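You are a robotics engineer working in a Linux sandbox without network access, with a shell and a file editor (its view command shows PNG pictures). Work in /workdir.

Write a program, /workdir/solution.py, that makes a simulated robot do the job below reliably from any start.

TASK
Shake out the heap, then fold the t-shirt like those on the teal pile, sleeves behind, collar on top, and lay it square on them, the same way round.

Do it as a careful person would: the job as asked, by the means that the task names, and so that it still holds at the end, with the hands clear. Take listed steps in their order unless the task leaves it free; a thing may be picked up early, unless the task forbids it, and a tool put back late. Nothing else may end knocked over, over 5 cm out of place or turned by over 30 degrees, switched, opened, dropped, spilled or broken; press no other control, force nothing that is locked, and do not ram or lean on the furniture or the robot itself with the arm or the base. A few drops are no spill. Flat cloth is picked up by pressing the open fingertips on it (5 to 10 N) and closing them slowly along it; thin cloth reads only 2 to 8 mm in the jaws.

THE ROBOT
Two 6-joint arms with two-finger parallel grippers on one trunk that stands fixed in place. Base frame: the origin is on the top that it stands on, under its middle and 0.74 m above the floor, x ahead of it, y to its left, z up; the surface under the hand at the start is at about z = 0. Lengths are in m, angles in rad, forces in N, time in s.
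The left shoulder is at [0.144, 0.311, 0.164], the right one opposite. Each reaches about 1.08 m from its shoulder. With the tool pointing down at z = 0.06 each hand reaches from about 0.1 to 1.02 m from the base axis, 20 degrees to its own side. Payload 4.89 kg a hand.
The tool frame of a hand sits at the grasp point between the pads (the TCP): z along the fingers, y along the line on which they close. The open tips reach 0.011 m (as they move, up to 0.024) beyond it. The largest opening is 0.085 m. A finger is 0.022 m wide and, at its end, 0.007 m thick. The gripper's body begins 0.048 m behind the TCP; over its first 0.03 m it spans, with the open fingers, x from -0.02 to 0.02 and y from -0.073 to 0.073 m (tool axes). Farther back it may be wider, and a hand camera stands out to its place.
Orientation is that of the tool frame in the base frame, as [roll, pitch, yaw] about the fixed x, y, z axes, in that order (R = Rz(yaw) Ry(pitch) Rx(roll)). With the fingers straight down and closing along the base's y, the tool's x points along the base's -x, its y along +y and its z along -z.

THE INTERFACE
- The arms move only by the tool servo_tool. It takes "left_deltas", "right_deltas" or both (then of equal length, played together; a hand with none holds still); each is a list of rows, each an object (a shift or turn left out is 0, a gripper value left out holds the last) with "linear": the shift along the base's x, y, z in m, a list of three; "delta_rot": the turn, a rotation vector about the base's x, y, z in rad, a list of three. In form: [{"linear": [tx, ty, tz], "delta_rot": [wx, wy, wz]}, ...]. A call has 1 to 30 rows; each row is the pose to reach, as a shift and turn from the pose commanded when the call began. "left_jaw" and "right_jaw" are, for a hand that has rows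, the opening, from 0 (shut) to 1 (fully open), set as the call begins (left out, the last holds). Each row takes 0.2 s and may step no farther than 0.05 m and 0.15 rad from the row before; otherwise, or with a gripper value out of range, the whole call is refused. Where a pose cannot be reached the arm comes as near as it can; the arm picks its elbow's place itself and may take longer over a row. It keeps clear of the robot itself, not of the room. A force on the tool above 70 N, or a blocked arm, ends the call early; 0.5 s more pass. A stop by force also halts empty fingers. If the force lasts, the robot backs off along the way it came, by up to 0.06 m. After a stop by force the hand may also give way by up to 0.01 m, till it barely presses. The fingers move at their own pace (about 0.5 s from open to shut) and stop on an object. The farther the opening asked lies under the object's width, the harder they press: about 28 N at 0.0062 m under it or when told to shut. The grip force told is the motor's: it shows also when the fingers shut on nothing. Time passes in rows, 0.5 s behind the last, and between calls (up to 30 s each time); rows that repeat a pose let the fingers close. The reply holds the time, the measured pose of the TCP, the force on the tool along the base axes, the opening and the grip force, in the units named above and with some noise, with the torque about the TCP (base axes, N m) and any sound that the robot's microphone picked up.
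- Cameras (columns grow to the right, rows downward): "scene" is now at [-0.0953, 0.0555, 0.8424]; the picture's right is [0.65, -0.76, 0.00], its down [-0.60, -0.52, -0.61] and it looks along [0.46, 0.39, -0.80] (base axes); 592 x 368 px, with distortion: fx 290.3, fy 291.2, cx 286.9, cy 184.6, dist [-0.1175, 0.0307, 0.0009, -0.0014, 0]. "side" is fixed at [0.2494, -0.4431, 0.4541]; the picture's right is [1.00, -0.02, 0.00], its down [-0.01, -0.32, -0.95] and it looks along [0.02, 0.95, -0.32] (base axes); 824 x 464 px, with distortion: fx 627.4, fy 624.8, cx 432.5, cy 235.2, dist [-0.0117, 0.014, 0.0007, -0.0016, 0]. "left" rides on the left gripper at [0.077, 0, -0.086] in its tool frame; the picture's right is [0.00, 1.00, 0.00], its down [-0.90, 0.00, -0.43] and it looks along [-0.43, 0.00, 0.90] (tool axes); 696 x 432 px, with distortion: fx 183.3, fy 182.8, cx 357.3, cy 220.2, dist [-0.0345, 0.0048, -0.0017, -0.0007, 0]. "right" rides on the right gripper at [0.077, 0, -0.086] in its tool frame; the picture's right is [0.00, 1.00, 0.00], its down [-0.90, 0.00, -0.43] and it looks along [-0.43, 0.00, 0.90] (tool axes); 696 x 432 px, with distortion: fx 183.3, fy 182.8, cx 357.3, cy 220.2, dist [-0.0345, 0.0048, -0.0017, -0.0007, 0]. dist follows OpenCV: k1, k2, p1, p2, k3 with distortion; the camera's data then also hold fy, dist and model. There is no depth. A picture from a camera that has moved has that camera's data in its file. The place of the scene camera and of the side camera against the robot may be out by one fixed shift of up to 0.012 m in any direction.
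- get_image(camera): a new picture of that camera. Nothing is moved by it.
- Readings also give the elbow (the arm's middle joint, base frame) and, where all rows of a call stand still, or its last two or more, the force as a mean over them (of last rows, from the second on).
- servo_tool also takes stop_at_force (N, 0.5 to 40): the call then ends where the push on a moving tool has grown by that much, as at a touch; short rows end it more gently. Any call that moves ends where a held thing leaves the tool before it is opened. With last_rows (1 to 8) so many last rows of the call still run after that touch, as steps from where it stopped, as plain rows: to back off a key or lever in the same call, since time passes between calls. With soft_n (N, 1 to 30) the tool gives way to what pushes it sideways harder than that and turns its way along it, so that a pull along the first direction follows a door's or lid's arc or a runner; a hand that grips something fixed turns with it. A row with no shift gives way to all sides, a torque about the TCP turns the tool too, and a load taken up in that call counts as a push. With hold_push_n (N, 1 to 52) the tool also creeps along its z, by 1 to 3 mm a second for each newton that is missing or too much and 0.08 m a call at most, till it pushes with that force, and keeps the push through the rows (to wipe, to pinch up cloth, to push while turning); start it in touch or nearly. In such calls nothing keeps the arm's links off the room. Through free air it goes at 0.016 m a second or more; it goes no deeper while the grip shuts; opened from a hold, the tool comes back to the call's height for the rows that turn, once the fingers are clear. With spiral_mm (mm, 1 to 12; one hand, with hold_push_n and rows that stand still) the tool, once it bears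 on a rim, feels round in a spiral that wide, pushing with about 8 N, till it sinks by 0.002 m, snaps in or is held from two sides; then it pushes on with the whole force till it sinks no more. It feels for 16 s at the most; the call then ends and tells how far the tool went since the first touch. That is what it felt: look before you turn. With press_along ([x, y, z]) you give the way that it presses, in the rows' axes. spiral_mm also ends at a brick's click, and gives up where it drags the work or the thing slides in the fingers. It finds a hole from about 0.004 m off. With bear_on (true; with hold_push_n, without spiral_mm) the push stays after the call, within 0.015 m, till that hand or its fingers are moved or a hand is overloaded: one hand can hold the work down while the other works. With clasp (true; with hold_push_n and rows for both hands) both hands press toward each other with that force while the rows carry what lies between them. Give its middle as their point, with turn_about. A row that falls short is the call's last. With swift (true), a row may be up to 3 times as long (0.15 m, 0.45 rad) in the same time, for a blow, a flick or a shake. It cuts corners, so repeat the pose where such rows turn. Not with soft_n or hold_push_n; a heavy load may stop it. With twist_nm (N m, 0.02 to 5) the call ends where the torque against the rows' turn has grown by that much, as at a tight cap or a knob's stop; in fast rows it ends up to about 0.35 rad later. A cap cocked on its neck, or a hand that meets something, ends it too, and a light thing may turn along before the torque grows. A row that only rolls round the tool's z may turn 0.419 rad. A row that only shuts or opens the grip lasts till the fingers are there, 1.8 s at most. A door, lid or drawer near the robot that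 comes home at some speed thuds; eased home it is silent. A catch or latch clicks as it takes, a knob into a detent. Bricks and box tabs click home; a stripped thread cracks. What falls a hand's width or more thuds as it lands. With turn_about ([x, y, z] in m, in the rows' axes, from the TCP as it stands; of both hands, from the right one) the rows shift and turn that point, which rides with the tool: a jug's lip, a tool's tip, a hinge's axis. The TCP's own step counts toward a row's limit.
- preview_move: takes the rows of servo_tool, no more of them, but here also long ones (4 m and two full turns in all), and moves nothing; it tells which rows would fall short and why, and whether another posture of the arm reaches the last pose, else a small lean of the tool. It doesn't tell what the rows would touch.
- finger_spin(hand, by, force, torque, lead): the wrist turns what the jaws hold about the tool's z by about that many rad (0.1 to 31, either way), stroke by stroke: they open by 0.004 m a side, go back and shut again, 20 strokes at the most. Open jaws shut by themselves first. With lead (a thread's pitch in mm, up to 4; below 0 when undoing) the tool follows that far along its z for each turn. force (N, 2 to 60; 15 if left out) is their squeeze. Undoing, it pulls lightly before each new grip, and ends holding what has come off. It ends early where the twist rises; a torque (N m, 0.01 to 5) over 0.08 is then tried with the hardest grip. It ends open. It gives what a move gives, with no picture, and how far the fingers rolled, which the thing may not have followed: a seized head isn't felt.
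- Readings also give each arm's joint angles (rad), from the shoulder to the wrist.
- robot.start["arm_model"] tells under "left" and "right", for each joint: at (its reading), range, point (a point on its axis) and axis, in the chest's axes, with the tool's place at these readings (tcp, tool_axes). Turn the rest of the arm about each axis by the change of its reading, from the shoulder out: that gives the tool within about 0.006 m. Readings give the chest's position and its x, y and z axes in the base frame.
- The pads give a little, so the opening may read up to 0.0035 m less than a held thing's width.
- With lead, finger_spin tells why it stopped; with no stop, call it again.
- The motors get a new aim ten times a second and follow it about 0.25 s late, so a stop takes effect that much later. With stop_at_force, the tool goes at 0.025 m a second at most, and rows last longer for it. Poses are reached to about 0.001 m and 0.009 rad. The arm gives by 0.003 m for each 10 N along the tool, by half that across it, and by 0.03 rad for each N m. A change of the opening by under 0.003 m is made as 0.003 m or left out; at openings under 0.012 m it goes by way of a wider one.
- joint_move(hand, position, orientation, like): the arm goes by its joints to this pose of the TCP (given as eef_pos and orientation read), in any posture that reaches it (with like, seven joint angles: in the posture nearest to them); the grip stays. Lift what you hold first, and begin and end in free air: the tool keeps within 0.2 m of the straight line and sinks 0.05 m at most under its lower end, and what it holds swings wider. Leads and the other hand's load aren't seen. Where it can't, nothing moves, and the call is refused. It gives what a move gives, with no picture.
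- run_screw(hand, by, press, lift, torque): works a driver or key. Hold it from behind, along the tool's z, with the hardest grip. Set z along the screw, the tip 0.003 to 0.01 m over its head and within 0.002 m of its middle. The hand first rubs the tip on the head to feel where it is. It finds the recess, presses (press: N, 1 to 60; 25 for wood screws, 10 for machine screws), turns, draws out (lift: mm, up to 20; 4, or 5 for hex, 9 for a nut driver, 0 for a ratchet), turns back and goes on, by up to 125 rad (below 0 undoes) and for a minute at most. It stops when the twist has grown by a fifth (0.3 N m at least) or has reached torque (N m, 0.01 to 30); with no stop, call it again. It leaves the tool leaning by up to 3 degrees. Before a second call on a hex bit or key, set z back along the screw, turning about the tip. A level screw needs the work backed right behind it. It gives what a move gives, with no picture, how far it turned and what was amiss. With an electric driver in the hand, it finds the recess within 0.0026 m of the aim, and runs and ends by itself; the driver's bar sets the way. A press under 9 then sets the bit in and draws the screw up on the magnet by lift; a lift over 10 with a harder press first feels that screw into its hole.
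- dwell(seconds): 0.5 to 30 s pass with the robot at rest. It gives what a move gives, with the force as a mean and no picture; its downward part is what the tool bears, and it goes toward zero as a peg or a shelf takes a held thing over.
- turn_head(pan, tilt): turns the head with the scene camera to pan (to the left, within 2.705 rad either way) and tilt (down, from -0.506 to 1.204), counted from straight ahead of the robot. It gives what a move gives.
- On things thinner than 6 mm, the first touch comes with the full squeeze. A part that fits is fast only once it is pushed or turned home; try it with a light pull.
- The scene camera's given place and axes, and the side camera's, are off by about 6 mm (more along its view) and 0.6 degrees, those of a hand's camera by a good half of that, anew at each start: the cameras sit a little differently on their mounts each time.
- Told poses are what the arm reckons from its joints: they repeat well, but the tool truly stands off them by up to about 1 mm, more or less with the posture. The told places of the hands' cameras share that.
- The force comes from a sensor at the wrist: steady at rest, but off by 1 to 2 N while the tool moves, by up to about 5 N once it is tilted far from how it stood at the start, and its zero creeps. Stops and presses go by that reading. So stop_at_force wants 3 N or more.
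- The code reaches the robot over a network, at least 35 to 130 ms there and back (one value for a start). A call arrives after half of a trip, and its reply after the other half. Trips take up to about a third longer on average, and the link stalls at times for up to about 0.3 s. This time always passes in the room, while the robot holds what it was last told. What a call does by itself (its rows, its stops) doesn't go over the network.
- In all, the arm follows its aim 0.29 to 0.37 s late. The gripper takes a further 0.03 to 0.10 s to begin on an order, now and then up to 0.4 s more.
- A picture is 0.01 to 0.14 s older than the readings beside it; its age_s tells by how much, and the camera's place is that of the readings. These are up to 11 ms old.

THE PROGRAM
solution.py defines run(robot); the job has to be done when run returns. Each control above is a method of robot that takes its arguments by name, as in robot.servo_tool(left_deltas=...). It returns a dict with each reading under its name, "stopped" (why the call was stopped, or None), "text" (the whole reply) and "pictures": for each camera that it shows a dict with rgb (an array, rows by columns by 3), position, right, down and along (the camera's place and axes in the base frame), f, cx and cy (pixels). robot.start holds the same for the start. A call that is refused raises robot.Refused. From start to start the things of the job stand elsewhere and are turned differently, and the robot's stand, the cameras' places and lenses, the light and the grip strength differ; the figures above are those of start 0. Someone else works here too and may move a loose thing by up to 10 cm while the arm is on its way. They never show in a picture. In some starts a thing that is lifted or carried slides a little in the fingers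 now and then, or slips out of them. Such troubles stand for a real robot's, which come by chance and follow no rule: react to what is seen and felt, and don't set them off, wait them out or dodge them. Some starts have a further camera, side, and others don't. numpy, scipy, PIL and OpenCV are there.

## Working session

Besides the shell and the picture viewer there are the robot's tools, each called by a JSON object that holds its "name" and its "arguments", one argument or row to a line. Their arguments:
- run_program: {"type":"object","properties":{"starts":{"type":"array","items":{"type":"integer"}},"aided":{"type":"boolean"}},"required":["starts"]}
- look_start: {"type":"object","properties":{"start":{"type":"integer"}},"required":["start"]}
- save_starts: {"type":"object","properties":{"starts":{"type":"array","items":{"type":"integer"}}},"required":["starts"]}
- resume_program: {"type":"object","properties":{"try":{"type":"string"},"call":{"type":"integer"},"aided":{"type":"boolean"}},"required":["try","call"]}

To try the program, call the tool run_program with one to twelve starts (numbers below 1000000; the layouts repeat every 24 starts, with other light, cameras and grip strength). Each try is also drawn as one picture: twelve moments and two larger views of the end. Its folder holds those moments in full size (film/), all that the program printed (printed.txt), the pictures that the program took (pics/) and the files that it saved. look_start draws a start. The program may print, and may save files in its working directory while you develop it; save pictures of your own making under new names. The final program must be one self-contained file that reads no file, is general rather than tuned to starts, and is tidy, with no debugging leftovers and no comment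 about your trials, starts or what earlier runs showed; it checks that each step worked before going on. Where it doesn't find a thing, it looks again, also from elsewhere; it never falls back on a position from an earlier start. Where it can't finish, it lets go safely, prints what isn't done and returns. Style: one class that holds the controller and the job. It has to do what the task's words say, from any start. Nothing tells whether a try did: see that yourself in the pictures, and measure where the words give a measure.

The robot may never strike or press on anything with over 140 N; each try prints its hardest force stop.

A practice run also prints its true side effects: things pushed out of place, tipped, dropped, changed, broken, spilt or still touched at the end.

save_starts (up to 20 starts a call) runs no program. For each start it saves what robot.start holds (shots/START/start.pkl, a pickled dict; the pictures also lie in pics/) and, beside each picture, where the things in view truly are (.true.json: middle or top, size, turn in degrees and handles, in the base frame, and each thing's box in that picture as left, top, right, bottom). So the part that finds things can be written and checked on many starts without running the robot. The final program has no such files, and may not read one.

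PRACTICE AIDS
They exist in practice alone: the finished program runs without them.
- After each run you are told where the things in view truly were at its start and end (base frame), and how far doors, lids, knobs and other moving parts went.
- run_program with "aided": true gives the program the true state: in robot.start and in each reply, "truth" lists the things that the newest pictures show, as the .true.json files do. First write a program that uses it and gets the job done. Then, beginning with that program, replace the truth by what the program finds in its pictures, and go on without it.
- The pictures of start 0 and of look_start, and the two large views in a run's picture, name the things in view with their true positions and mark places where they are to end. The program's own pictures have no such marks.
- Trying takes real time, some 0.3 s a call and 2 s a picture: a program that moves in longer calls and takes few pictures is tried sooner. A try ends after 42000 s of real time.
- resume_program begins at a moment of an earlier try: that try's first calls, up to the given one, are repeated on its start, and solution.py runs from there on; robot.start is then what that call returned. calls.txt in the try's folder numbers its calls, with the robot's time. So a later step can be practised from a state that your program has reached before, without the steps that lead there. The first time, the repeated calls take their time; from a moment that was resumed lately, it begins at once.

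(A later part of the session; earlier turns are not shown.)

```bash
cd /workdir && cat src/c_move.py src/d_plan.py
```

```text
    # ---------------------------------------------------------------- moving

    def call(self, name, **arguments):
        reply = getattr(self.robot, name)(**arguments)
        if "left_eef_pos" in reply:
            self.state = reply
        return reply

    def fill(self, paths, step, turn):
        """Rows from where the hands are through their waypoints, in step with each other."""
        paths = {hand: np.vstack([self.pose(hand), path]) for hand, path in paths.items()}
        moves = np.diff(list(paths.values()), axis=1)
        counts = np.maximum(np.linalg.norm(moves[..., :3], axis=-1) / step, np.linalg.norm(moves[..., 3:], axis=-1) / turn)
        counts = np.maximum(np.ceil(counts.max(0)), 1).astype(int)
        return {hand: np.vstack([np.linspace(a, b, n + 1)[1:] for a, b, n in zip(path, path[1:], counts)])
                for hand, path in paths.items()}

    def play(self, paths, jaws=None, step=0.046, turn=0.14, **options):
        """Moves the hands through their waypoints together and checks that they arrived."""
        rows = self.fill(paths, step, turn)
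        count = max(map(len, rows.values()))
        for part in np.array_split(np.arange(count), -(-count // 30)):
            arguments = {hand + "_jaw": jaw for hand, jaw in (jaws or {}).items()}
            for hand in rows:
                (tcp, rot), (tcps, rots) = self.frame(self.pose(hand)), self.frame(rows[hand][part])
                turns = Rotation.from_matrix(rots @ rot.T).as_rotvec()
                arguments[hand + "_deltas"] = [{"linear": shift.tolist(), "delta_rot": w.tolist()}
                                               for shift, w in zip(tcps - tcp, turns)]
            stopped = self.call("servo_tool", **arguments, **options)["stopped"]
            if stopped:
                raise RuntimeError("a move was stopped: " + stopped)
            for hand in rows:
                error = self.pose(hand) - rows[hand][part[-1]]
                if np.linalg.norm(error[:3]) > 0.015 or np.linalg.norm(error[3:]) > 0.1:
                    raise RuntimeError(f"the {hand} hand fell short of its goal")

    @staticmethod
    def duration(a, b):
        return np.maximum(np.linalg.norm((b - a)[..., :3], axis=-1) / 0.45, np.linalg.norm((b - a)[..., 3:], axis=-1) / 1.5)

    def travel(self, goals, jaws=None):
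        """Takes the empty hands to their goals, by a way round if the straight one is not clear."""
        random = np.random.default_rng(0)
        best = {hand: np.linspace(self.pose(hand), goals.get(hand, self.pose(hand)), 4) for hand in HANDS}
        spread = np.linspace(0, 1.3, 90)[:, None, None] * [0.1, 0.15, 0.1, 0.2, 0.2, 0.2]
        for _ in range(6):
            vias, spheres, strains, times = {}, {}, {}, {}
            for hand in HANDS:
                via = vias[hand] = best[hand] + np.zeros((90, 1, 1))
                via[:, 1:3] += spread * (0.8 * random.normal(size=(90, 1, 6)) + 0.6 * random.normal(size=(90, 2, 6)))
                via[1:, 1:3, 2] = np.maximum(via[1:, 1:3, 2], 0.11)
                way = np.concatenate([np.linspace(via[:, k], via[:, k + 1], 6, axis=1)[:, 1:] for k in range(3)], 1)
                slack, spheres[hand] = self.slack(hand, way[:, :-1])
                strains[hand] = self.strain(slack + 0.005).sum(1)
                times[hand] = 2 * self.duration(via[:, :-1], via[:, 1:]).sum(1)
            left, right = (np.r_[0, np.argsort(strains[hand] + times[hand])[:20]] for hand in HANDS)
            strain = (strains["left"][left, None] + strains["right"][right]
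                      + self.strain(self.apart(spheres["left"][left, None], spheres["right"][None, right]) + 0.005).sum(-1))
            if strain[0, 0] < 1.5:
                break
            i, j = np.unravel_index((strain + times["left"][left, None] + times["right"][right]).argmin(), strain.shape)
            best = {"left": vias["left"][left[i]], "right": vias["right"][right[j]]}
        self.play({hand: via[1:] for hand, via in best.items()}, jaws, step=0.09, turn=0.28, swift=True)

    def ring(self, radii, count):
        """The origin and points on circles round it."""
        return np.vstack([[0, 0]] + [r * self.unit(np.arange(count) * 2 * np.pi / count) for r in radii])

    def lens(self, hand):
        """A hand's camera in the axes of its tool."""
        picture, start = self.robot.start["pictures"][hand], self.robot.start
        rot = Rotation.from_euler("xyz", start[hand + "_orientation"]).as_matrix()
        axes = {key: np.asarray(picture[key]) @ rot for key in ("right", "down", "along")}
        return dict(picture, position=(np.asarray(picture["position"]) - start[hand + "_eef_pos"]) @ rot, **axes)

    def look(self, centre, points, height, central=0.3):
        """Brings a hand camera over a place, with the points in plain sight; gives the hand."""
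        points = np.c_[points, np.zeros(len(points))]
        best = (np.inf, None, None)
        for hand in HANDS:
            lens, other = self.lens(hand), OTHER[hand]
            views = np.array([[*(centre + shift), z, yaw, *lean] for shift in self.ring((0.06, 0.13), 6)
                              for z in (height, height + 0.08) for yaw in np.arange(-4, 4.1, 0.5)
                              for lean in self.ring((0.35,), 6)])
            eyes = views[:, :3].copy()
            rots = self.frame(views)[1]
            views[:, :3] += rots @ ([0, 0, TIP] - lens["position"])
            slack, spheres = self.slack(hand, views)
            inside = self.project(lens, (points - self.frame(views)[0][:, None]) @ rots)[2]
            cost = (self.strain(slack) + 30 * (~inside).mean(1) + 0.25 * self.duration(self.pose(hand), views)
                    + central * (((eyes[:, :2] - centre) / 0.06) ** 2).sum(1) + 3 * (eyes[:, 2] - height))
            keep = np.argsort(cost)[:700]
            cost[keep] += 30 * self.hidden(eyes[keep], points, *self.screens(hand, views[keep], True)).mean(1)
            keep = keep[np.argsort(cost[keep])[:15]]
            now = self.pose(other)
            rests = np.array([now] + [[x, SIDE[other] * y, z, yaw, 0, 0] for x in (0.05, 0.2, 0.35, 0.5)
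                                      for y in (0.0, 0.2, 0.35, 0.5, 0.65, 0.8) for z in (0.17, 0.4)
                                      for yaw in (now[3], np.clip(now[3], -1.5, 1.5))])
            rest_slack, rest_spheres = self.slack(other, rests)
            screens, radii = self.screens(other, rests, False)
            total = (cost[keep, None] + self.strain(rest_slack) + 0.25 * self.duration(now, rests)
                     + self.strain(self.apart(spheres[keep, None], rest_spheres[None]) - 0.02)
                     + 30 * self.hidden(eyes[keep, None], points, screens[None], radii).mean(-1))
            i, j = np.unravel_index(total.argmin(), total.shape)
            if total[i, j] < best[0]:
                best = (total[i, j], hand, {hand: views[keep[i]], other: rests[j]})
        self.travel(best[2], {best[1]: 1.0})
        return best[1]

    def holding(self, hand):
        return self.state[hand + "_grip_width"] > 0.001

    def pinch(self, poses, inward):
        """Presses the open fingertips on the cloth and shuts them by steps; a miss is tried farther in."""
        for _ in range(3):
            self.play({hand: [pose + [0, 0, 0.03, 0, 0, 0], pose] for hand, pose in poses.items()})
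            for jaw in (0.5, 0.33, 0.17):
                self.call("servo_tool", hold_push_n=7.0, press_along=[0, 0, -1],
                          **{hand + "_deltas": [{}] for hand in poses}, **{hand + "_jaw": jaw for hand in poses})
            self.shut(poses)
            poses = {hand: pose + np.r_[0.006 * inward[hand], 0, 0, 0, 0]
                     for hand, pose in poses.items() if not self.holding(hand)}
            if not poses:
                return
            self.play({hand: [pose + [0, 0, 0.04, 0, 0, 0]] * 3 for hand, pose in poses.items()}, dict.fromkeys(poses, 0.7))
        raise RuntimeError("the fingers did not catch the cloth")

    def shut(self, hands):
        rows = [{"linear": [0, 0, -0.0002 * k]} for k in (1, 2, 3)]
        self.call("servo_tool", **{hand + "_deltas": rows for hand in hands}, **{hand + "_jaw": 0.0 for hand in hands})

    def carry(self, paths, first, last, **options):
        """Plays a stretch of the paths with cloth in the hands."""
        self.play(self.ease({hand: path[first:last] for hand, path in paths.items()}), **options)
        if not all(self.holding(hand) for hand in paths):
            raise RuntimeError("the cloth slipped out of the fingers")

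    def release(self, paths, jaw=0.35):
        """Opens the fingers and leaves by the last two waypoints."""
        self.play({hand: path[[-3, -3, -3, -2, -1]] for hand, path in paths.items()}, dict.fromkeys(paths, jaw), step=0.035)

    # ---------------------------------------------------------------- planning two-handed strokes

    def stroke(self, hand, tips, grips, turn=0.0, flip=0.0, normal=0.0, slide=0.04):
        """The ways in which a hand can pinch at the first of the tips and let go at the last.

        A grip is (outward heading, lean there, roll, lean at the end, cost); the fingers close square
        to its heading. Where the cloth is turned over about a line with the given normal, flip runs
        from 0 to 1, and the hand spins and leans so that the pinched corner turns over with it."""
        turn, flip = (np.broadcast_to(x, len(tips))[:, None] for x in (turn, flip))
        ways, costs, acrosses = [], [], []
        for outward, first, roll, last, cost in grips:
            slant = self.wrap(outward - normal)
            mirrored = outward + flip[-1, 0] * (np.pi - 2 * slant)
            lean = ((1 - flip) * (first * self.unit(outward + turn[:, 0]) + roll * self.unit(outward + np.pi / 2 + turn[:, 0]))
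                    + flip * last * self.unit(mirrored + turn[:, 0]))
            way = np.hstack([tips, outward + turn - 2 * slant * flip, lean])
            way[:, :2] -= 0.01 * flip * np.sin(slant) * self.unit(normal + np.pi / 2 + turn[:, 0])
            away = self.unit(mirrored + turn[-1, 0])
            way = np.vstack([way, way[-1] + np.r_[slide * away, 0.012, 0, 0, 0], way[-1] + np.r_[slide * away, 0.11, 0, 0, 0]])
            azimuth = self.angle(tips[0, :2] - SHOULDER[:2] * [1, SIDE[hand]]) + 0.3 * SIDE[hand]
            for spin in np.pi * np.arange(-4, 5):
                if abs(way[[0, -1], 3] + spin - azimuth).max() < 3.5:
                    ways.append(way + [0, 0, 0, spin, 0, 0])
                    costs.append(cost + 0.03 * abs(way[0, 3] + spin - azimuth))
                    acrosses.append(self.axes(outward))
        ways, acrosses = np.array(ways), np.array(acrosses)
        leans = self.ring((0.2, 0.42, 0.68, 0.95), 8)
        poses = np.repeat(ways[:, :, None], len(leans), 2)
        poses[..., 4:] += leans
        at_pinch = np.array([(tilt, roll) for tilt in np.linspace(-0.625, 0.625, 11) for roll in (-0.2, 0, 0.2)])
        poses[:, 0, :, 4:] = at_pinch @ acrosses
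        poses[:, 0, :, 2] += 0.011 * abs(at_pinch[:, 0]) + 0.03 * abs(at_pinch[:, 1])
        offsets = poses[..., 4:] - ways[:, :, None, 4:]
        cost = np.r_[2.0, [0.3] * (len(tips) - 2), 2.5, 0.3, 0.1][:, None] * (offsets ** 2).sum(-1)
        cost[:, 0] += np.array(costs)[:, None] + 6 * (offsets[:, 0] @ acrosses[:, 1, :, None])[..., 0] ** 2
        return self.choices(hand, np.concatenate([poses[:, :1] + HOVER, poses], 1), np.concatenate([offsets[:, :1], offsets], 1),
                            np.concatenate([0 * cost[:, :1], cost], 1), np.r_[20, [1.5] * (len(tips) - 1), 10, 1.5])

    def choices(self, hand, poses, offsets, cost, stiffness):
        """Poses by way, waypoint and lean, with what each costs and what a change of lean costs."""
        slack, spheres = self.slack(hand, poses)
        return {"poses": poses, "spheres": spheres, "offsets": offsets, "cost": cost + self.strain(slack), "stiffness": stiffness}

    def ease(self, paths):
        """Fills paths in by short steps, leaning the hands a little more where that keeps them clear."""
        leans, strokes = self.ring((0.05, 0.11, 0.19, 0.3), 8), {}
        for hand, rows in self.fill(paths, 0.045, 0.1).items():
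            offsets = np.zeros((1, len(rows), 1, 1)) + leans
            cost = np.r_[100, [2] * (len(rows) - 2), 100][:, None] * (offsets ** 2).sum(-1)
            strokes[hand] = self.choices(hand, rows[:, None] + np.pad(offsets, [(0, 0)] * 3 + [(4, 0)]), offsets, cost, [60] * len(rows))
        return self.solve(strokes)[1]

    @staticmethod
    def cheapest(stroke, cost):
        """The cheapest smooth run of leans for each way of a stroke: its costs and its choices."""
        offsets = stroke["offsets"]
        total, trail = cost[:, 0], []
        for i in range(1, cost.shape[1]):
            change = ((offsets[:, i, :, None] - offsets[:, i - 1, None]) ** 2).sum(-1)
            options = total[:, None] + stroke["stiffness"][i - 1] * change
            trail.append(options.argmin(-1))
            total = options.min(-1) + cost[:, i]
        chosen = [total.argmin(-1)]
        for back in reversed(trail):
            chosen.append(back[np.arange(len(back)), chosen[-1]])
        return total.min(-1), np.array(chosen[::-1]).T

    def solve(self, strokes):
        """The best pair of paths for the strokes of both hands, and its cost."""
        def pick(hand, key, way, chosen):
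            return strokes[hand][key][way, np.arange(chosen.shape[1]), chosen[way]]

        alone = {hand: self.cheapest(stroke, stroke["cost"]) for hand, stroke in strokes.items()}
        least = sum(totals.min() for totals, _ in alone.values())
        best = (np.inf, None)
        for rank in (0, 1):
            for hand in HANDS:
                other, (totals, chosen) = OTHER[hand], alone[hand]
                way = np.argsort(totals)[min(rank, len(totals) - 1)]
                clash = self.strain(self.apart(strokes[other]["spheres"], pick(hand, "spheres", way, chosen)[:, None]))
                answers, answer = self.cheapest(strokes[other], strokes[other]["cost"] + clash)
                if totals[way] + answers.min() < best[0]:
                    best = (totals[way] + answers.min(), {hand: pick(hand, "poses", way, chosen),
                                                          other: pick(other, "poses", answers.argmin(), answer)})
                if best[0] < least + 0.7 or least > 40:
                    return best
        return best

    def either_way(self, points, plan):
        """The better plan of the two ways in which the hands can share two points."""
        line = (points[0] - points[1]) / np.linalg.norm(points[0] - points[1])
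        shares = [share for share, sign in (((0, 1), 1), ((1, 0), -1)) if sign * line[1] > -0.55]
        return min((plan(dict(zip(HANDS, share))) for share in shares), key=lambda found: found[0])

    def corner_grips(self, normal, sideways, kind):
        """Grips on a corner between the edges with these two outward headings."""
        slant = self.wrap(sideways - normal)
        first, last, costs = GRIPS[kind]
        roll = 0.2 * np.sign(slant) * (kind == "packet")
        return [(normal + k * slant / 2, first, roll * (1 - k), last, costs[k]) for k in range(3) if costs[k] < 9]

    def route(self, points, body, lift, end, heading, half, lay):
        """Lifts two points toward the body of the cloth, carries them and lays them at an end.

        Gives for each point its tips and its side of the heading, and the turn, and the cost
        of the hanging cloth coming near the robot."""
        line = points[0] - points[1]
        side = np.sign(line @ self.unit(heading[0] + np.pi / 2))
        turn = self.wrap(heading[1] - self.angle(side * line) + np.pi / 2)
        up = np.array([[*(points.mean(0) + s * body), z, 0, np.linalg.norm(line) / 2] for s, z in lift])
        down = np.array([[*(end + s * self.unit(heading[1])), z, turn, half] for s, z in lay])
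        count = int(np.ceil(np.linalg.norm((down[0] - up[-1]) / [0.14, 0.14, 0.14, 0.5, 0.1])))
        way = np.vstack([up, np.linspace(up[-1], down[0], max(count, 2) + 1)[1:-1], down])
        across = way[:, 4:] * self.unit(self.angle(line) + way[:, 3])
        tips = [np.c_[way[:, :2] + sign * across, way[:, 2]] for sign in (1, -1)]
        curtain = way[None, :, :2] + np.linspace(-1.2, 1.2, 7)[:, None, None] * across
        near = np.min([np.linalg.norm(curtain - at, axis=-1) - r for at, r in FOOTINGS], (0, 1))
        return tips, way[:, 3], 20 * np.maximum(0.03 - near, 0).sum()

    def plan_cuffs(self, cuffs, end, heading, side):
        """Takes the cuffs, spreads them and lays the shirt with its hem trailing; side is the left hand's."""
        points = np.array([point for point, _ in cuffs])

        def plan(share):
            line = points[share["left"]] - points[share["right"]]
            tips, turn, cost = self.route(points, np.zeros(2), [(0, 0.008), (0, 0.15), (0, 0.3)], end,
                                          (self.angle(side * line) - np.pi / 2, heading), CUFF_SPAN / 2, LAY_BY_CUFFS)
            found = self.solve({hand: self.stroke(hand, tips[k], [(cuffs[k][1] + a, 0, 0, 0, 0.2 * abs(a)) for a in (-0.8, 0, 0.8, 1.57)],
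                                                  turn, slide=0.0) for hand, k in share.items()})
            return found[0] + cost + 0.5 * turn[-1] ** 2, found[1]
        return self.either_way(points, plan)

    def plan_hem(self, points, body, place, flip):
        """Takes the hem's corners and lays the shirt out at a place (middle, heading of its hem)."""
        centre, heading = place
        normal = self.angle(-body)

        def plan(share):
            tips, turn, cost = self.route(points, body, [(0, 0.008), (0.05, 0.16), (0.11, 0.33), (0.15, 0.49)],
                                          centre + 0.2 * self.unit(heading), (normal + np.pi * flip, heading),
                                          np.linalg.norm(points[0] - points[1]) / 2, LAY_BY_HEM)
            progress = flip * np.r_[0, 0.2, 0.35, np.full(len(turn) - 3 - len(LAY_BY_HEM), 0.5), np.linspace(0.5, 1, len(LAY_BY_HEM))]
            found = self.solve({hand: self.stroke(hand, tips[k], self.corner_grips(
                normal, self.angle(points[k] - points[1 - k]), "hem" if flip else "plain"), turn, progress, normal)
                for hand, k in share.items()})
            return found[0] + cost + 0.5 * turn[-1] ** 2, found[1]
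        return self.either_way(points, plan)

    def plan_fold(self, points, targets, normal, grips, heights):
        """Carries two points over in arcs to their targets."""
        sweep = np.linspace(0, np.pi, 7)
        progress = (1 - np.cos(sweep)) / 2

        def plan(share):
            strokes = {}
            for hand, k in share.items():
                rise = 0.38 * np.linalg.norm(targets[k] - points[k]) * np.sin(sweep) + 0.008 + (heights[k] - 0.008) * sweep / np.pi
                tips = np.c_[points[k] + progress[:, None] * (targets[k] - points[k]), rise]
                strokes[hand] = self.stroke(hand, tips, grips[k], 0.0, sweep / np.pi, normal)
            return self.solve(strokes)
        return self.either_way(points, plan)

    def plan_side(self, sleeve, corner, middle, heading, sign):
        """Folds a side and its sleeve over the back, along a line that leaves the pile's width."""
        normal = heading + sign * np.pi / 2
        points, out = np.array([sleeve, corner]), self.unit(normal)
        beyond = (points - middle) @ out - (self.pile["size"][1] / 2 - 0.002)
        targets = points - (2 * beyond - SIDE_SLACK)[:, None] * out
        first, last, _ = GRIPS["sleeve"]
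        grips = [[(normal + a, first, 0, last, 0.6 * abs(a)) for a in (-0.7, 0, 0.7)], self.corner_grips(normal, heading, "side")]
        return self.plan_fold(points, targets, normal, grips, (0.025, 0.02))

    def plan_halve(self, points, targets, heading):
        """Folds the collar end of the strip over onto its hem."""
        grips = [self.corner_grips(heading + np.pi, self.angle(points[k] - points[1 - k]), "collar") for k in (0, 1)]
        return self.plan_fold(points, targets, heading + np.pi, grips, (0.03, 0.03))

    def plan_stack(self, points, heading, end, length):
        """Takes the packet by its collar end, hangs it over the pile and lays it down there."""
        top = self.pile["top"]
        lift = [(0, 0.012), (0.25 * length, 0.5 * length), (0.7 * length, 0.9 * length), (0.9 * length, length + top + 0.05)]
        lay = [(s * length, top + 0.025 + z * length) for s, z in LAY_PACKET]

        def plan(share):
            tips, turn, cost = self.route(points, -self.unit(heading), lift, end, (heading, self.pile["heading"]),
                                          np.linalg.norm(points[0] - points[1]) / 2, lay)
            found = self.solve({hand: self.stroke(hand, tips[k], self.corner_grips(
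                heading, self.angle(points[k] - points[1 - k]), "packet"), turn, slide=0.015) for hand, k in share.items()})
            return found[0] + cost + 0.2 * turn[-1] ** 2, found[1]
        return self.either_way(points, plan)

    # ---------------------------------------------------------------- choosing places on the table

    def crowding(self, points, margin):
        """How far points (..., n, 2) are from having a free margin of table round them."""
        free = np.min([np.linalg.norm(points - at, axis=-1) - r for at, r in FOOTINGS]
                      + [self.to_box(points, self.pile), self.on_table(points)], 0)
        return np.maximum(margin - free, 0)

    def awkward(self, pairs):
        """A rough cost for the two hands to be at pairs of points (..., n, 2, 2)."""
        reach = np.linalg.norm(pairs[..., None, :] - SHOULDER[:2] * [[1, 1], [1, -1]], axis=-1)
        cost = (np.maximum(0.33 - reach, 0) / 0.1) ** 2 + (np.maximum(reach - 0.8, 0) / 0.12) ** 2
        line = pairs[..., 0, :] - pairs[..., 1, :]
        slant = line[..., 1] / np.linalg.norm(line, axis=-1)
        straight = cost[..., 0, 0] + cost[..., 1, 1] + 6 * np.maximum(-slant, 0)
        return np.minimum(straight, cost[..., 0, 1] + cost[..., 1, 0] + 6 * np.maximum(slant, 0)).sum(-1)

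    def best_place(self, rough, exact, count):
        """The best of all places (x, y, heading): sifted by a rough cost, decided by the exact one."""
        places = np.stack(np.meshgrid(np.arange(0.1, 0.8, 0.02), np.arange(-0.7, 0.7, 0.02),
                                      np.arange(-np.pi, np.pi, np.pi / 24)), -1).reshape(-1, 3)
        places = places[self.crowding(places[:, :2], 0.1) == 0]
        costs = np.concatenate([rough(part[:, None, :2], part[:, 2]) for part in np.array_split(places, 20)])
        found = []
        for _ in range(count):
            k = costs.argmin()
            found.append((costs[k] + exact(places[k, :2], places[k, 2]), len(found), places[k].copy()))
            offset = np.c_[places[:, :2] - places[k, :2], 0.2 * self.wrap(places[:, 2] - places[k, 2])]
            costs[np.linalg.norm(offset, axis=1) < 0.055] = np.inf
        cost, _, place = min(found)
        self.costs = sorted(found)
        return place[:2], place[2]

    def folding_place(self):
        """Where to lay the shirt out so that it lies clear and every fold is within reach."""
        both = np.array([[1, 1], [1, -1]])
        body = np.vstack([np.array([s, w]) * both for s, w in ((0.22, 0.16), (0.22, 0.05), (0.1, 0.16), (-0.16, 0.16), (-0.22, 0.06))])
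        sleeves = np.vstack([np.array([s, w]) * both for s, w in ((-0.11, 0.26), (-0.04, 0.22))])
        hem, cuff, shoulder, collar = (np.array(point) * both for point in ((0.2, 0.14), (-0.1, 0.23), (-0.18, 0.073), (0.19, 0.073)))
        pairs = np.array([hem, hem * [-1.4, 1], [cuff[0], hem[0]], [cuff[1], hem[1]], shoulder, collar])

        def rough(centres, headings):
            axes = self.axes(headings)
            return (300 * self.crowding(centres + body @ axes, 0.025).max(-1) + 100 * self.crowding(centres + sleeves @ axes, 0.02).max(-1)
                    + 0.5 * self.awkward(centres[:, None] + pairs @ axes[:, None]) + 0.7 * self.wrap(headings - self.pile["heading"]) ** 2)

        def exact(centre, heading):
            hems, cuffs, shoulders, collars = (centre + points @ self.axes(heading) for points in (hem, cuff, shoulder, collar))
            parts = [self.plan_hem(hems - 0.34 * self.unit(heading), self.unit(heading), (centre, heading), 1),
                     self.plan_side(cuffs[0], hems[0], centre, heading, 1), self.plan_side(cuffs[1], hems[1], centre, heading, -1),
                     self.plan_halve(shoulders, collars, heading),
                     self.plan_stack(collars, heading, self.pile["centre"] + 0.08 * self.unit(self.pile["heading"]), 0.19)]
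            self.parts.append((centre, heading, [round(float(p[0]), 1) for p in parts]))
            return sum(cost for cost, _ in parts)
        self.parts = []
        return self.best_place(rough, exact, 8)

    def spreading_place(self, cuffs, place):
        """Where to lay the shirt first, face up, so that its hem can be taken: plan and hem's middle."""
        both = np.array([[1, 1], [1, -1]])
        body = np.vstack([np.array([s, w]) * both for s, w in ((-0.17, 0.16), (-0.17, 0.05), (-0.03, 0.16))])
        top = np.vstack([np.array([s, w]) * both for s, w in ((0.14, 0.23), (0.14, 0.08), (0.06, 0.2))])
        hem = np.array([-0.14, 0.14]) * both
        pairs = np.array([hem, np.array([0.15, 0.23]) * both, np.array([-0.19, 0.23]) * both])
        side = np.sign(np.cos(place[1]))

        def rough(centres, headings):
            axes = self.axes(headings)
            return (300 * self.crowding(centres + body @ axes, 0.03).max(-1) + 40 * self.crowding(centres + top @ axes, 0.02).max(-1)
                    + 0.5 * self.awkward(centres[:, None] + pairs @ axes[:, None]) + 1.5 * self.wrap(headings - place[1]) ** 2
                    + 8 * ((centres[:, 0] - place[0]) ** 2).sum(-1))

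        def plan(centre, heading):
            return self.plan_cuffs(cuffs, centre + 0.15 * self.unit(heading), heading, side)

        def exact(centre, heading):
            parts = [plan(centre, heading), self.plan_hem(centre + hem @ self.axes(heading), self.unit(heading), place, 1)]
            self.parts.append((centre, heading, [round(float(p[0]), 1) for p in parts]))
            return sum(cost for cost, _ in parts)
        self.parts = []
        centre, heading = self.best_place(rough, exact, 6)
        return plan(centre, heading), (centre, heading)
```

```bash
cd /workdir && cat src/e_job.py src/z_dev.py src/zz_var.py; ls tools runs | head -150
```

```text
    # ---------------------------------------------------------------- the job

    def survey(self):
        """Finds the table and the pile; gives the rough place of the heap."""
        self.travel({hand: np.array([0.42, 0.45 * SIDE[hand], 0.4, 0, 0, 0]) for hand in HANDS})
        pictures = []
        for pan in np.array([0.9, 0, -0.9]) * np.copysign(1, self.state["head pan, tilt"][0]):
            self.call("turn_head", pan=float(pan), tilt=1.1)
            pictures.append(self.picture("scene"))
        self.table = self.find_table(pictures)
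        things = self.find_things(pictures + [self.picture(hand) for hand in HANDS])
        if len(things) < 2:
            raise RuntimeError("the heap and the pile were not both found")
        self.call("turn_head", pan=0.0, tilt=1.05)
        self.find_pile(things[0])
        return things[1]

    def find_pile(self, centre):
        """Measures the pile from above; the first time also its height, from two pictures."""
        hand = self.look(centre, centre + self.ring((0.08, 0.15), 16), 0.36)
        picture = self.picture(hand)
        if self.pile:
            top = self.pile["top"]
        else:
            shifted = self.pose(hand) + np.c_[self.ring((0.08,), 8)[1:], np.zeros((8, 4))]
            slack, spheres = self.slack(hand, shifted)
            slack = np.minimum(slack, self.apart(spheres, self.arm(OTHER[hand], self.pose(OTHER[hand]))[1]))
            self.play({hand: [shifted[slack.argmax()]] * 2})
            top = self.height_of(picture, self.picture(hand), centre)
        pile = self.measure_pile(picture, centre, top)
        if not pile:
            raise RuntimeError("the pile could not be made out")
        self.pile = pile

    def see_shirt(self, centre, heading, size, height, z=0.004):
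        """Looks down on the shirt, expected within a box of that size."""
        spots = np.array([(a, b) for a in np.linspace(-0.5, 0.5, 5) for b in np.linspace(-0.5, 0.5, 5) if abs(a * b) < 0.2])
        hand = self.look(centre, centre + spots * size @ self.axes(heading), height, 0.15)
        shape = self.outline(self.picture(hand), centre, max(size) / 2 + 0.12, z)
        if not shape:
            raise RuntimeError("the shirt is not where it should be")
        return shape

    def corners(self, shape, heading):
        """The pinches for the two corners of the end that faces a heading, left one first."""
        for _ in range(2):
            points = np.array([self.outermost(shape, heading + sign * np.pi / 4) for sign in (1, -1)])
            heading = self.angle(points[0] - points[1]) - np.pi / 2
        return points, heading

    def take(self, plan, middle):
        """Pinches the cloth as a plan begins; gives the plan's paths."""
        cost, paths = plan
        if cost > 60:
            raise RuntimeError("the cloth lies out of the hands' reach")
        inward = {hand: (middle - path[0, :2]) / np.linalg.norm(middle - path[0, :2]) for hand, path in paths.items()}
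        self.travel({hand: path[0] for hand, path in paths.items()}, dict.fromkeys(paths, 0.7))
        self.pinch({hand: path[1] for hand, path in paths.items()}, inward)
        return paths

    def shake_out(self, heap, place):
        """Takes the heap by its cuffs, shakes it open and lays it down; gives where."""
        shape = self.see_shirt(heap, 0.0, (0.32, 0.32), 0.42)
        plan, spread = self.spreading_place(self.find_cuffs(shape), place)
        paths = self.take(plan, shape["points"].mean(0))
        hang = -2 - len(LAY_BY_CUFFS)
        self.carry(paths, 2, hang + 1)
        jerk = np.r_[0.04 * self.unit(spread[1]), -0.06, 0, 0, 0]
        self.play({hand: [path[hang] + k * jerk for k in (1, 1, 0, 0) * 3 + (0, 0)] for hand, path in paths.items()},
                  step=0.1, swift=True)
        self.carry(paths, hang + 1, -2)
        self.release(paths)
        return spread

    def lay_out(self, spread, place):
        """Takes the shirt by its hem and lays it flat on its front."""
        shape = self.see_shirt(*spread, (0.42, 0.48), 0.46)
        points, outward = self.corners(shape, spread[1] + np.pi)
        plan = self.plan_hem(points, -self.unit(outward), place, int(shape["print"] > 0.001))
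        paths = self.take(plan, shape["points"].mean(0))
        hang = -2 - len(LAY_BY_HEM)
        self.carry(paths, 2, hang + 1)
        self.carry(paths, hang + 1, -2)
        self.release(paths)

    def centre_line(self, shape, heading):
        """The flat shirt's middle and heading, from its side edges and the points of its collar."""
        for _ in range(2):
            local = shape["points"] @ self.axes(heading).T
            stations = np.percentile(local[:, 0], 99) - np.arange(0.05, 0.19, 0.02)
            edges = np.array([np.percentile(local[abs(local[:, 0] - s) < 0.005, 1], (0, 100)) for s in stations])
            lower = np.array([stations.mean(), np.median(edges.mean(1))]) @ self.axes(heading)
            heading += np.polyfit(stations, edges.mean(1), 1)[0]
        local = (shape["points"] - lower) @ self.axes(heading).T
        tips = [local[np.where(abs(local[:, 1] - sign * 0.05) < 0.04, 0.2 * sign * local[:, 1] - local[:, 0], -1).argmax()]
                for sign in (1, -1)]
        neck = lower + np.mean(tips, 0) @ self.axes(heading)
        length = local[:, 0].max() - np.mean(tips, 0)[0]
        heading = self.angle(lower - neck)
        return neck + length / 2 * self.unit(heading), heading, length, np.median(np.ptp(edges, axis=1))

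    def fold_sides(self, place):
        """Folds both sides with their sleeves over the back; gives the strip's middle and heading."""
        shape = self.see_shirt(*place, (0.5, 0.56), 0.5)
        middle, heading, length, width = self.centre_line(shape, place[1])
        for sign in (1, -1):
            if sign < 0:
                shape = self.see_shirt(middle - 0.08 * self.unit(heading + np.pi / 2), heading, (0.48, 0.4), 0.46)
            sleeve = self.outermost(shape, heading + sign * (np.pi / 2 + 0.25))
            corner = self.outermost(shape, heading + sign * np.pi / 4)
            paths = self.take(self.plan_side(sleeve, corner, middle, heading, sign), middle)
            self.carry(paths, 2, -2)
            self.release(paths)
        return middle, heading

    def fold_in_half(self, middle, heading):
        """Folds the collar end over onto the hem; gives the packet's middle and heading."""
        shape = self.see_shirt(middle, heading, (0.5, 0.26), 0.46, 0.008)
        strip = self.box_round(shape["points"], heading)
        heading = strip["heading"]
        shoulders = np.array([self.outermost(shape, heading + sign * 0.7 * np.pi) for sign in (1, -1)])
        hem = np.array([self.outermost(shape, heading + sign * np.pi / 4) for sign in (1, -1)])
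        local = (shoulders - shoulders.mean(0)) @ self.axes(heading).T
        targets = hem.mean(0) - 0.007 * self.unit(heading) + local * [-1, 1] @ self.axes(heading)
        paths = self.take(self.plan_halve(shoulders, targets, heading), strip["centre"])
        self.carry(paths, 2, -2)
        self.release(paths)
        return targets.mean(0) - 0.075 * self.unit(heading), heading

    def stack(self, middle, heading):
        """Lays the packet on the pile, collar over collar."""
        self.find_pile(self.pile["centre"])
        shape = self.see_shirt(middle, heading, (0.3, 0.26), 0.38, 0.012)
        packet = self.box_round(shape["points"], heading)
        heading = packet["heading"]
        local = (np.array([self.outermost(shape, heading + sign * 0.3 * np.pi, 0.02) for sign in (1, -1)])
                 - packet["centre"]) @ self.axes(heading).T
        local[:, 0] = local[:, 0].min()
        end = self.pile["centre"] + local.mean(0) @ self.axes(self.pile["heading"])
        plan = self.plan_stack(packet["centre"] + local @ self.axes(heading), heading, end, local[0, 0] + packet["size"][0] / 2)
        paths = self.take(plan, packet["centre"])
        hang = -2 - len(LAY_PACKET)
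        self.carry(paths, 2, hang + 1)
        self.carry(paths, hang + 1, -2)
        self.release(paths, 0.5)

    def check(self):
        centre = self.pile["centre"]
        self.picture(self.look(centre, centre + self.ring((0.08, 0.16), 8), 0.36))

    def let_go(self):
        """Opens the hands and takes them up and away."""
        self.call("servo_tool", **{hand + "_deltas": [{}] * 3 for hand in HANDS}, **{hand + "_jaw": 0.6 for hand in HANDS})

    def do_job(self):
        try:
            heap = self.survey()
            place = self.folding_place()
            self.lay_out(self.shake_out(heap, place), place)
            self.stack(*self.fold_in_half(*self.fold_sides(place)))
            self.check()
        except (RuntimeError, self.robot.Refused) as trouble:
            self.let_go()
            print("Not done:", trouble)


def run(robot):
    ShirtFolder(robot).do_job()


import os, pickle, time, traceback, builtins, copy
np.set_printoptions(precision=3, suppress=True, linewidth=200)
_log = None
def log(*a):
    global _log
    _log = _log or open('log.txt', 'a')
    builtins.print(*a, file=_log, flush=True)
class Dev(ShirtFolder):
    step = 'start'; count = 0; extra = True
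    def call(self, name, **k):
        t = time.time(); r = super().call(name, **k); L = self.state
        n = max([len(v) for kk, v in k.items() if kk.endswith('deltas')] + [0])
        log('   ', name, n, 't', L['t'], 'real %.0f' % (time.time() - t), *[x for h in HANDS for x in (h[0].upper(), self.pose(h), L[h + '_ft_force'], L[h + '_grip_width'])], r.get('stopped') or '')
        return r
    def save(self, p, name):
        pickle.dump((p, None), open('%02d_%s_%s.pkl' % (self.count, self.step, name), 'wb')); self.count += 1
    def picture(self, cam):
        p = super().picture(cam); self.save(p, 'look' if cam != 'scene' else 'scene'); return p
    def snap(self, name, cams):
        for cam in cams:
            if self.extra and cam in self.robot.start['pictures']: self.save(self.robot.get_image(camera=cam)['pictures'][cam], name + cam[:2])
    def take(self, plan, middle):
        cost, paths = plan
        log('PLAN', self.step, 'cost %.1f' % cost, 'apart %.3f' % self.apart(*[self.arm(h, paths[h])[1] for h in HANDS]).min() if len(paths) == 2 else '')
        for h, p in paths.items(): log('PLAN  ', h, 'slack %.3f' % self.slack(h, p)[0].min(), p[1], p[-3], 'spin %.0f leans %.2f %.2f' % (np.degrees(p[-3, 3] - p[1, 3]), np.linalg.norm(p[1, 4:]), np.linalg.norm(p[-3, 4:])))
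        r = super().take(plan, middle); log('PINCH', self.step, [self.state[h + '_grip_width'] for h in HANDS]); return r
    def carry(self, paths, first, last, **k):
        super().carry(paths, first, last, **k)
        if last != -2: self.snap('hang', ('side', 'scene'))
    def release(self, paths, *a, **k):
        self.snap('down', ('side',) + (HANDS if self.step != 'shake_out' else ())); super().release(paths, *a, **k)
    def centre_line(self, *a):
        r = super().centre_line(*a); log('FLAT', r); return r
    def box_round(self, *a):
        r = super().box_round(*a)
        if self.step != 'survey': log('BOX', self.step, r)
        return r
def _stage(name):
    f = getattr(ShirtFolder, name)
    def g(self, *a, **k):
        old = self.step; self.step = name; log('STEP', name, self.state['t'], a if len(str(a)) < 300 else ''); r = f(self, *a, **k); log('DONE', name, self.state['t'], r if len(str(r)) < 300 else '', self.pile if name in ('survey', 'stack') else ''); self.step = old; return r
    setattr(Dev, name, g)
for _n in STAGES if 'STAGES' in globals() else ('survey', 'shake_out', 'lay_out', 'fold_sides', 'fold_in_half', 'stack', 'check'): _stage(_n)
def run(robot):
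    n = int(os.getcwd().split('start')[-1]); variant(n)
    try: Dev(robot).do_job()
    except Exception: log(traceback.format_exc()); print(traceback.format_exc())
STARTS = [2, 10, 11, 12, 17, 20, 0, 1, 3, 13, 22, 5]
def variant(n):
    i = STARTS.index(n) if n in STARTS else 0
    only = lambda k: tuple(0 if j == k else 8 for j in range(3))
    GRIPS['hem'] = ((0.4, 0.8) if i < 6 else (0.0, 0.3)) + (only(i % 3),)
    GRIPS['collar'] = (0.5, 1.0, only((i + i // 3) % 3))
    GRIPS['side'] = (0.3, 0.8, only(i % 2))
    GRIPS['sleeve'] = (0.3, 0.9, None) if i // 2 % 2 else (0.0, 0.5, None)
    GRIPS['packet'] = (0.2, 0, only((i + 2 * (i // 3)) % 3))
    log('VARIANT', GRIPS)
runs:
003_start21
004_start4
005_start21
006_start0
006_start1
006_start10
006_start11
006_start2
006_start3
006_start4
006_start5
006_start6
006_start7
006_start8
006_start9
007_start12
007_start13
007_start14
007_start15
007_start16
007_start17
007_start18
007_start19
007_start20
007_start21
007_start22
007_start23
008_start20
009_start10
009_start12
009_start20
010_start20
011_start20
012_start20
013_start20
014_start20
015_start20
016_start116
016_start140
016_start20
016_start44
016_start68
016_start92
017_start116
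017_start140
017_start164
017_start188
017_start20
017_start212
017_start236
017_start260
017_start284
017_start44
017_start68
017_start92
018_start116
018_start140
018_start164
018_start188
018_start20
018_start44
018_start68
018_start92
019_start20
020_start0
020_start1
020_start10
020_start11
020_start12
020_start14
020_start17
020_start18
020_start2
020_start20
020_start6
020_start8
021_start0
021_start1
021_start10
021_start11
021_start12
021_start13
021_start17
021_start2
021_start20
021_start22
021_start3
021_start5

tools:
allplans.sh
base.py
calib.py
calib2.py
calib3.py
cam.py
exp1.py
exp2.py
exp3.py
exp_head.py
grid.py
kin.py
last.sh
layouts.pkl
mk.sh
mock.py
mont.py
mosaic.py
off.py
ov.py
plans.py
py
show.py
tables.pkl
v.py
```

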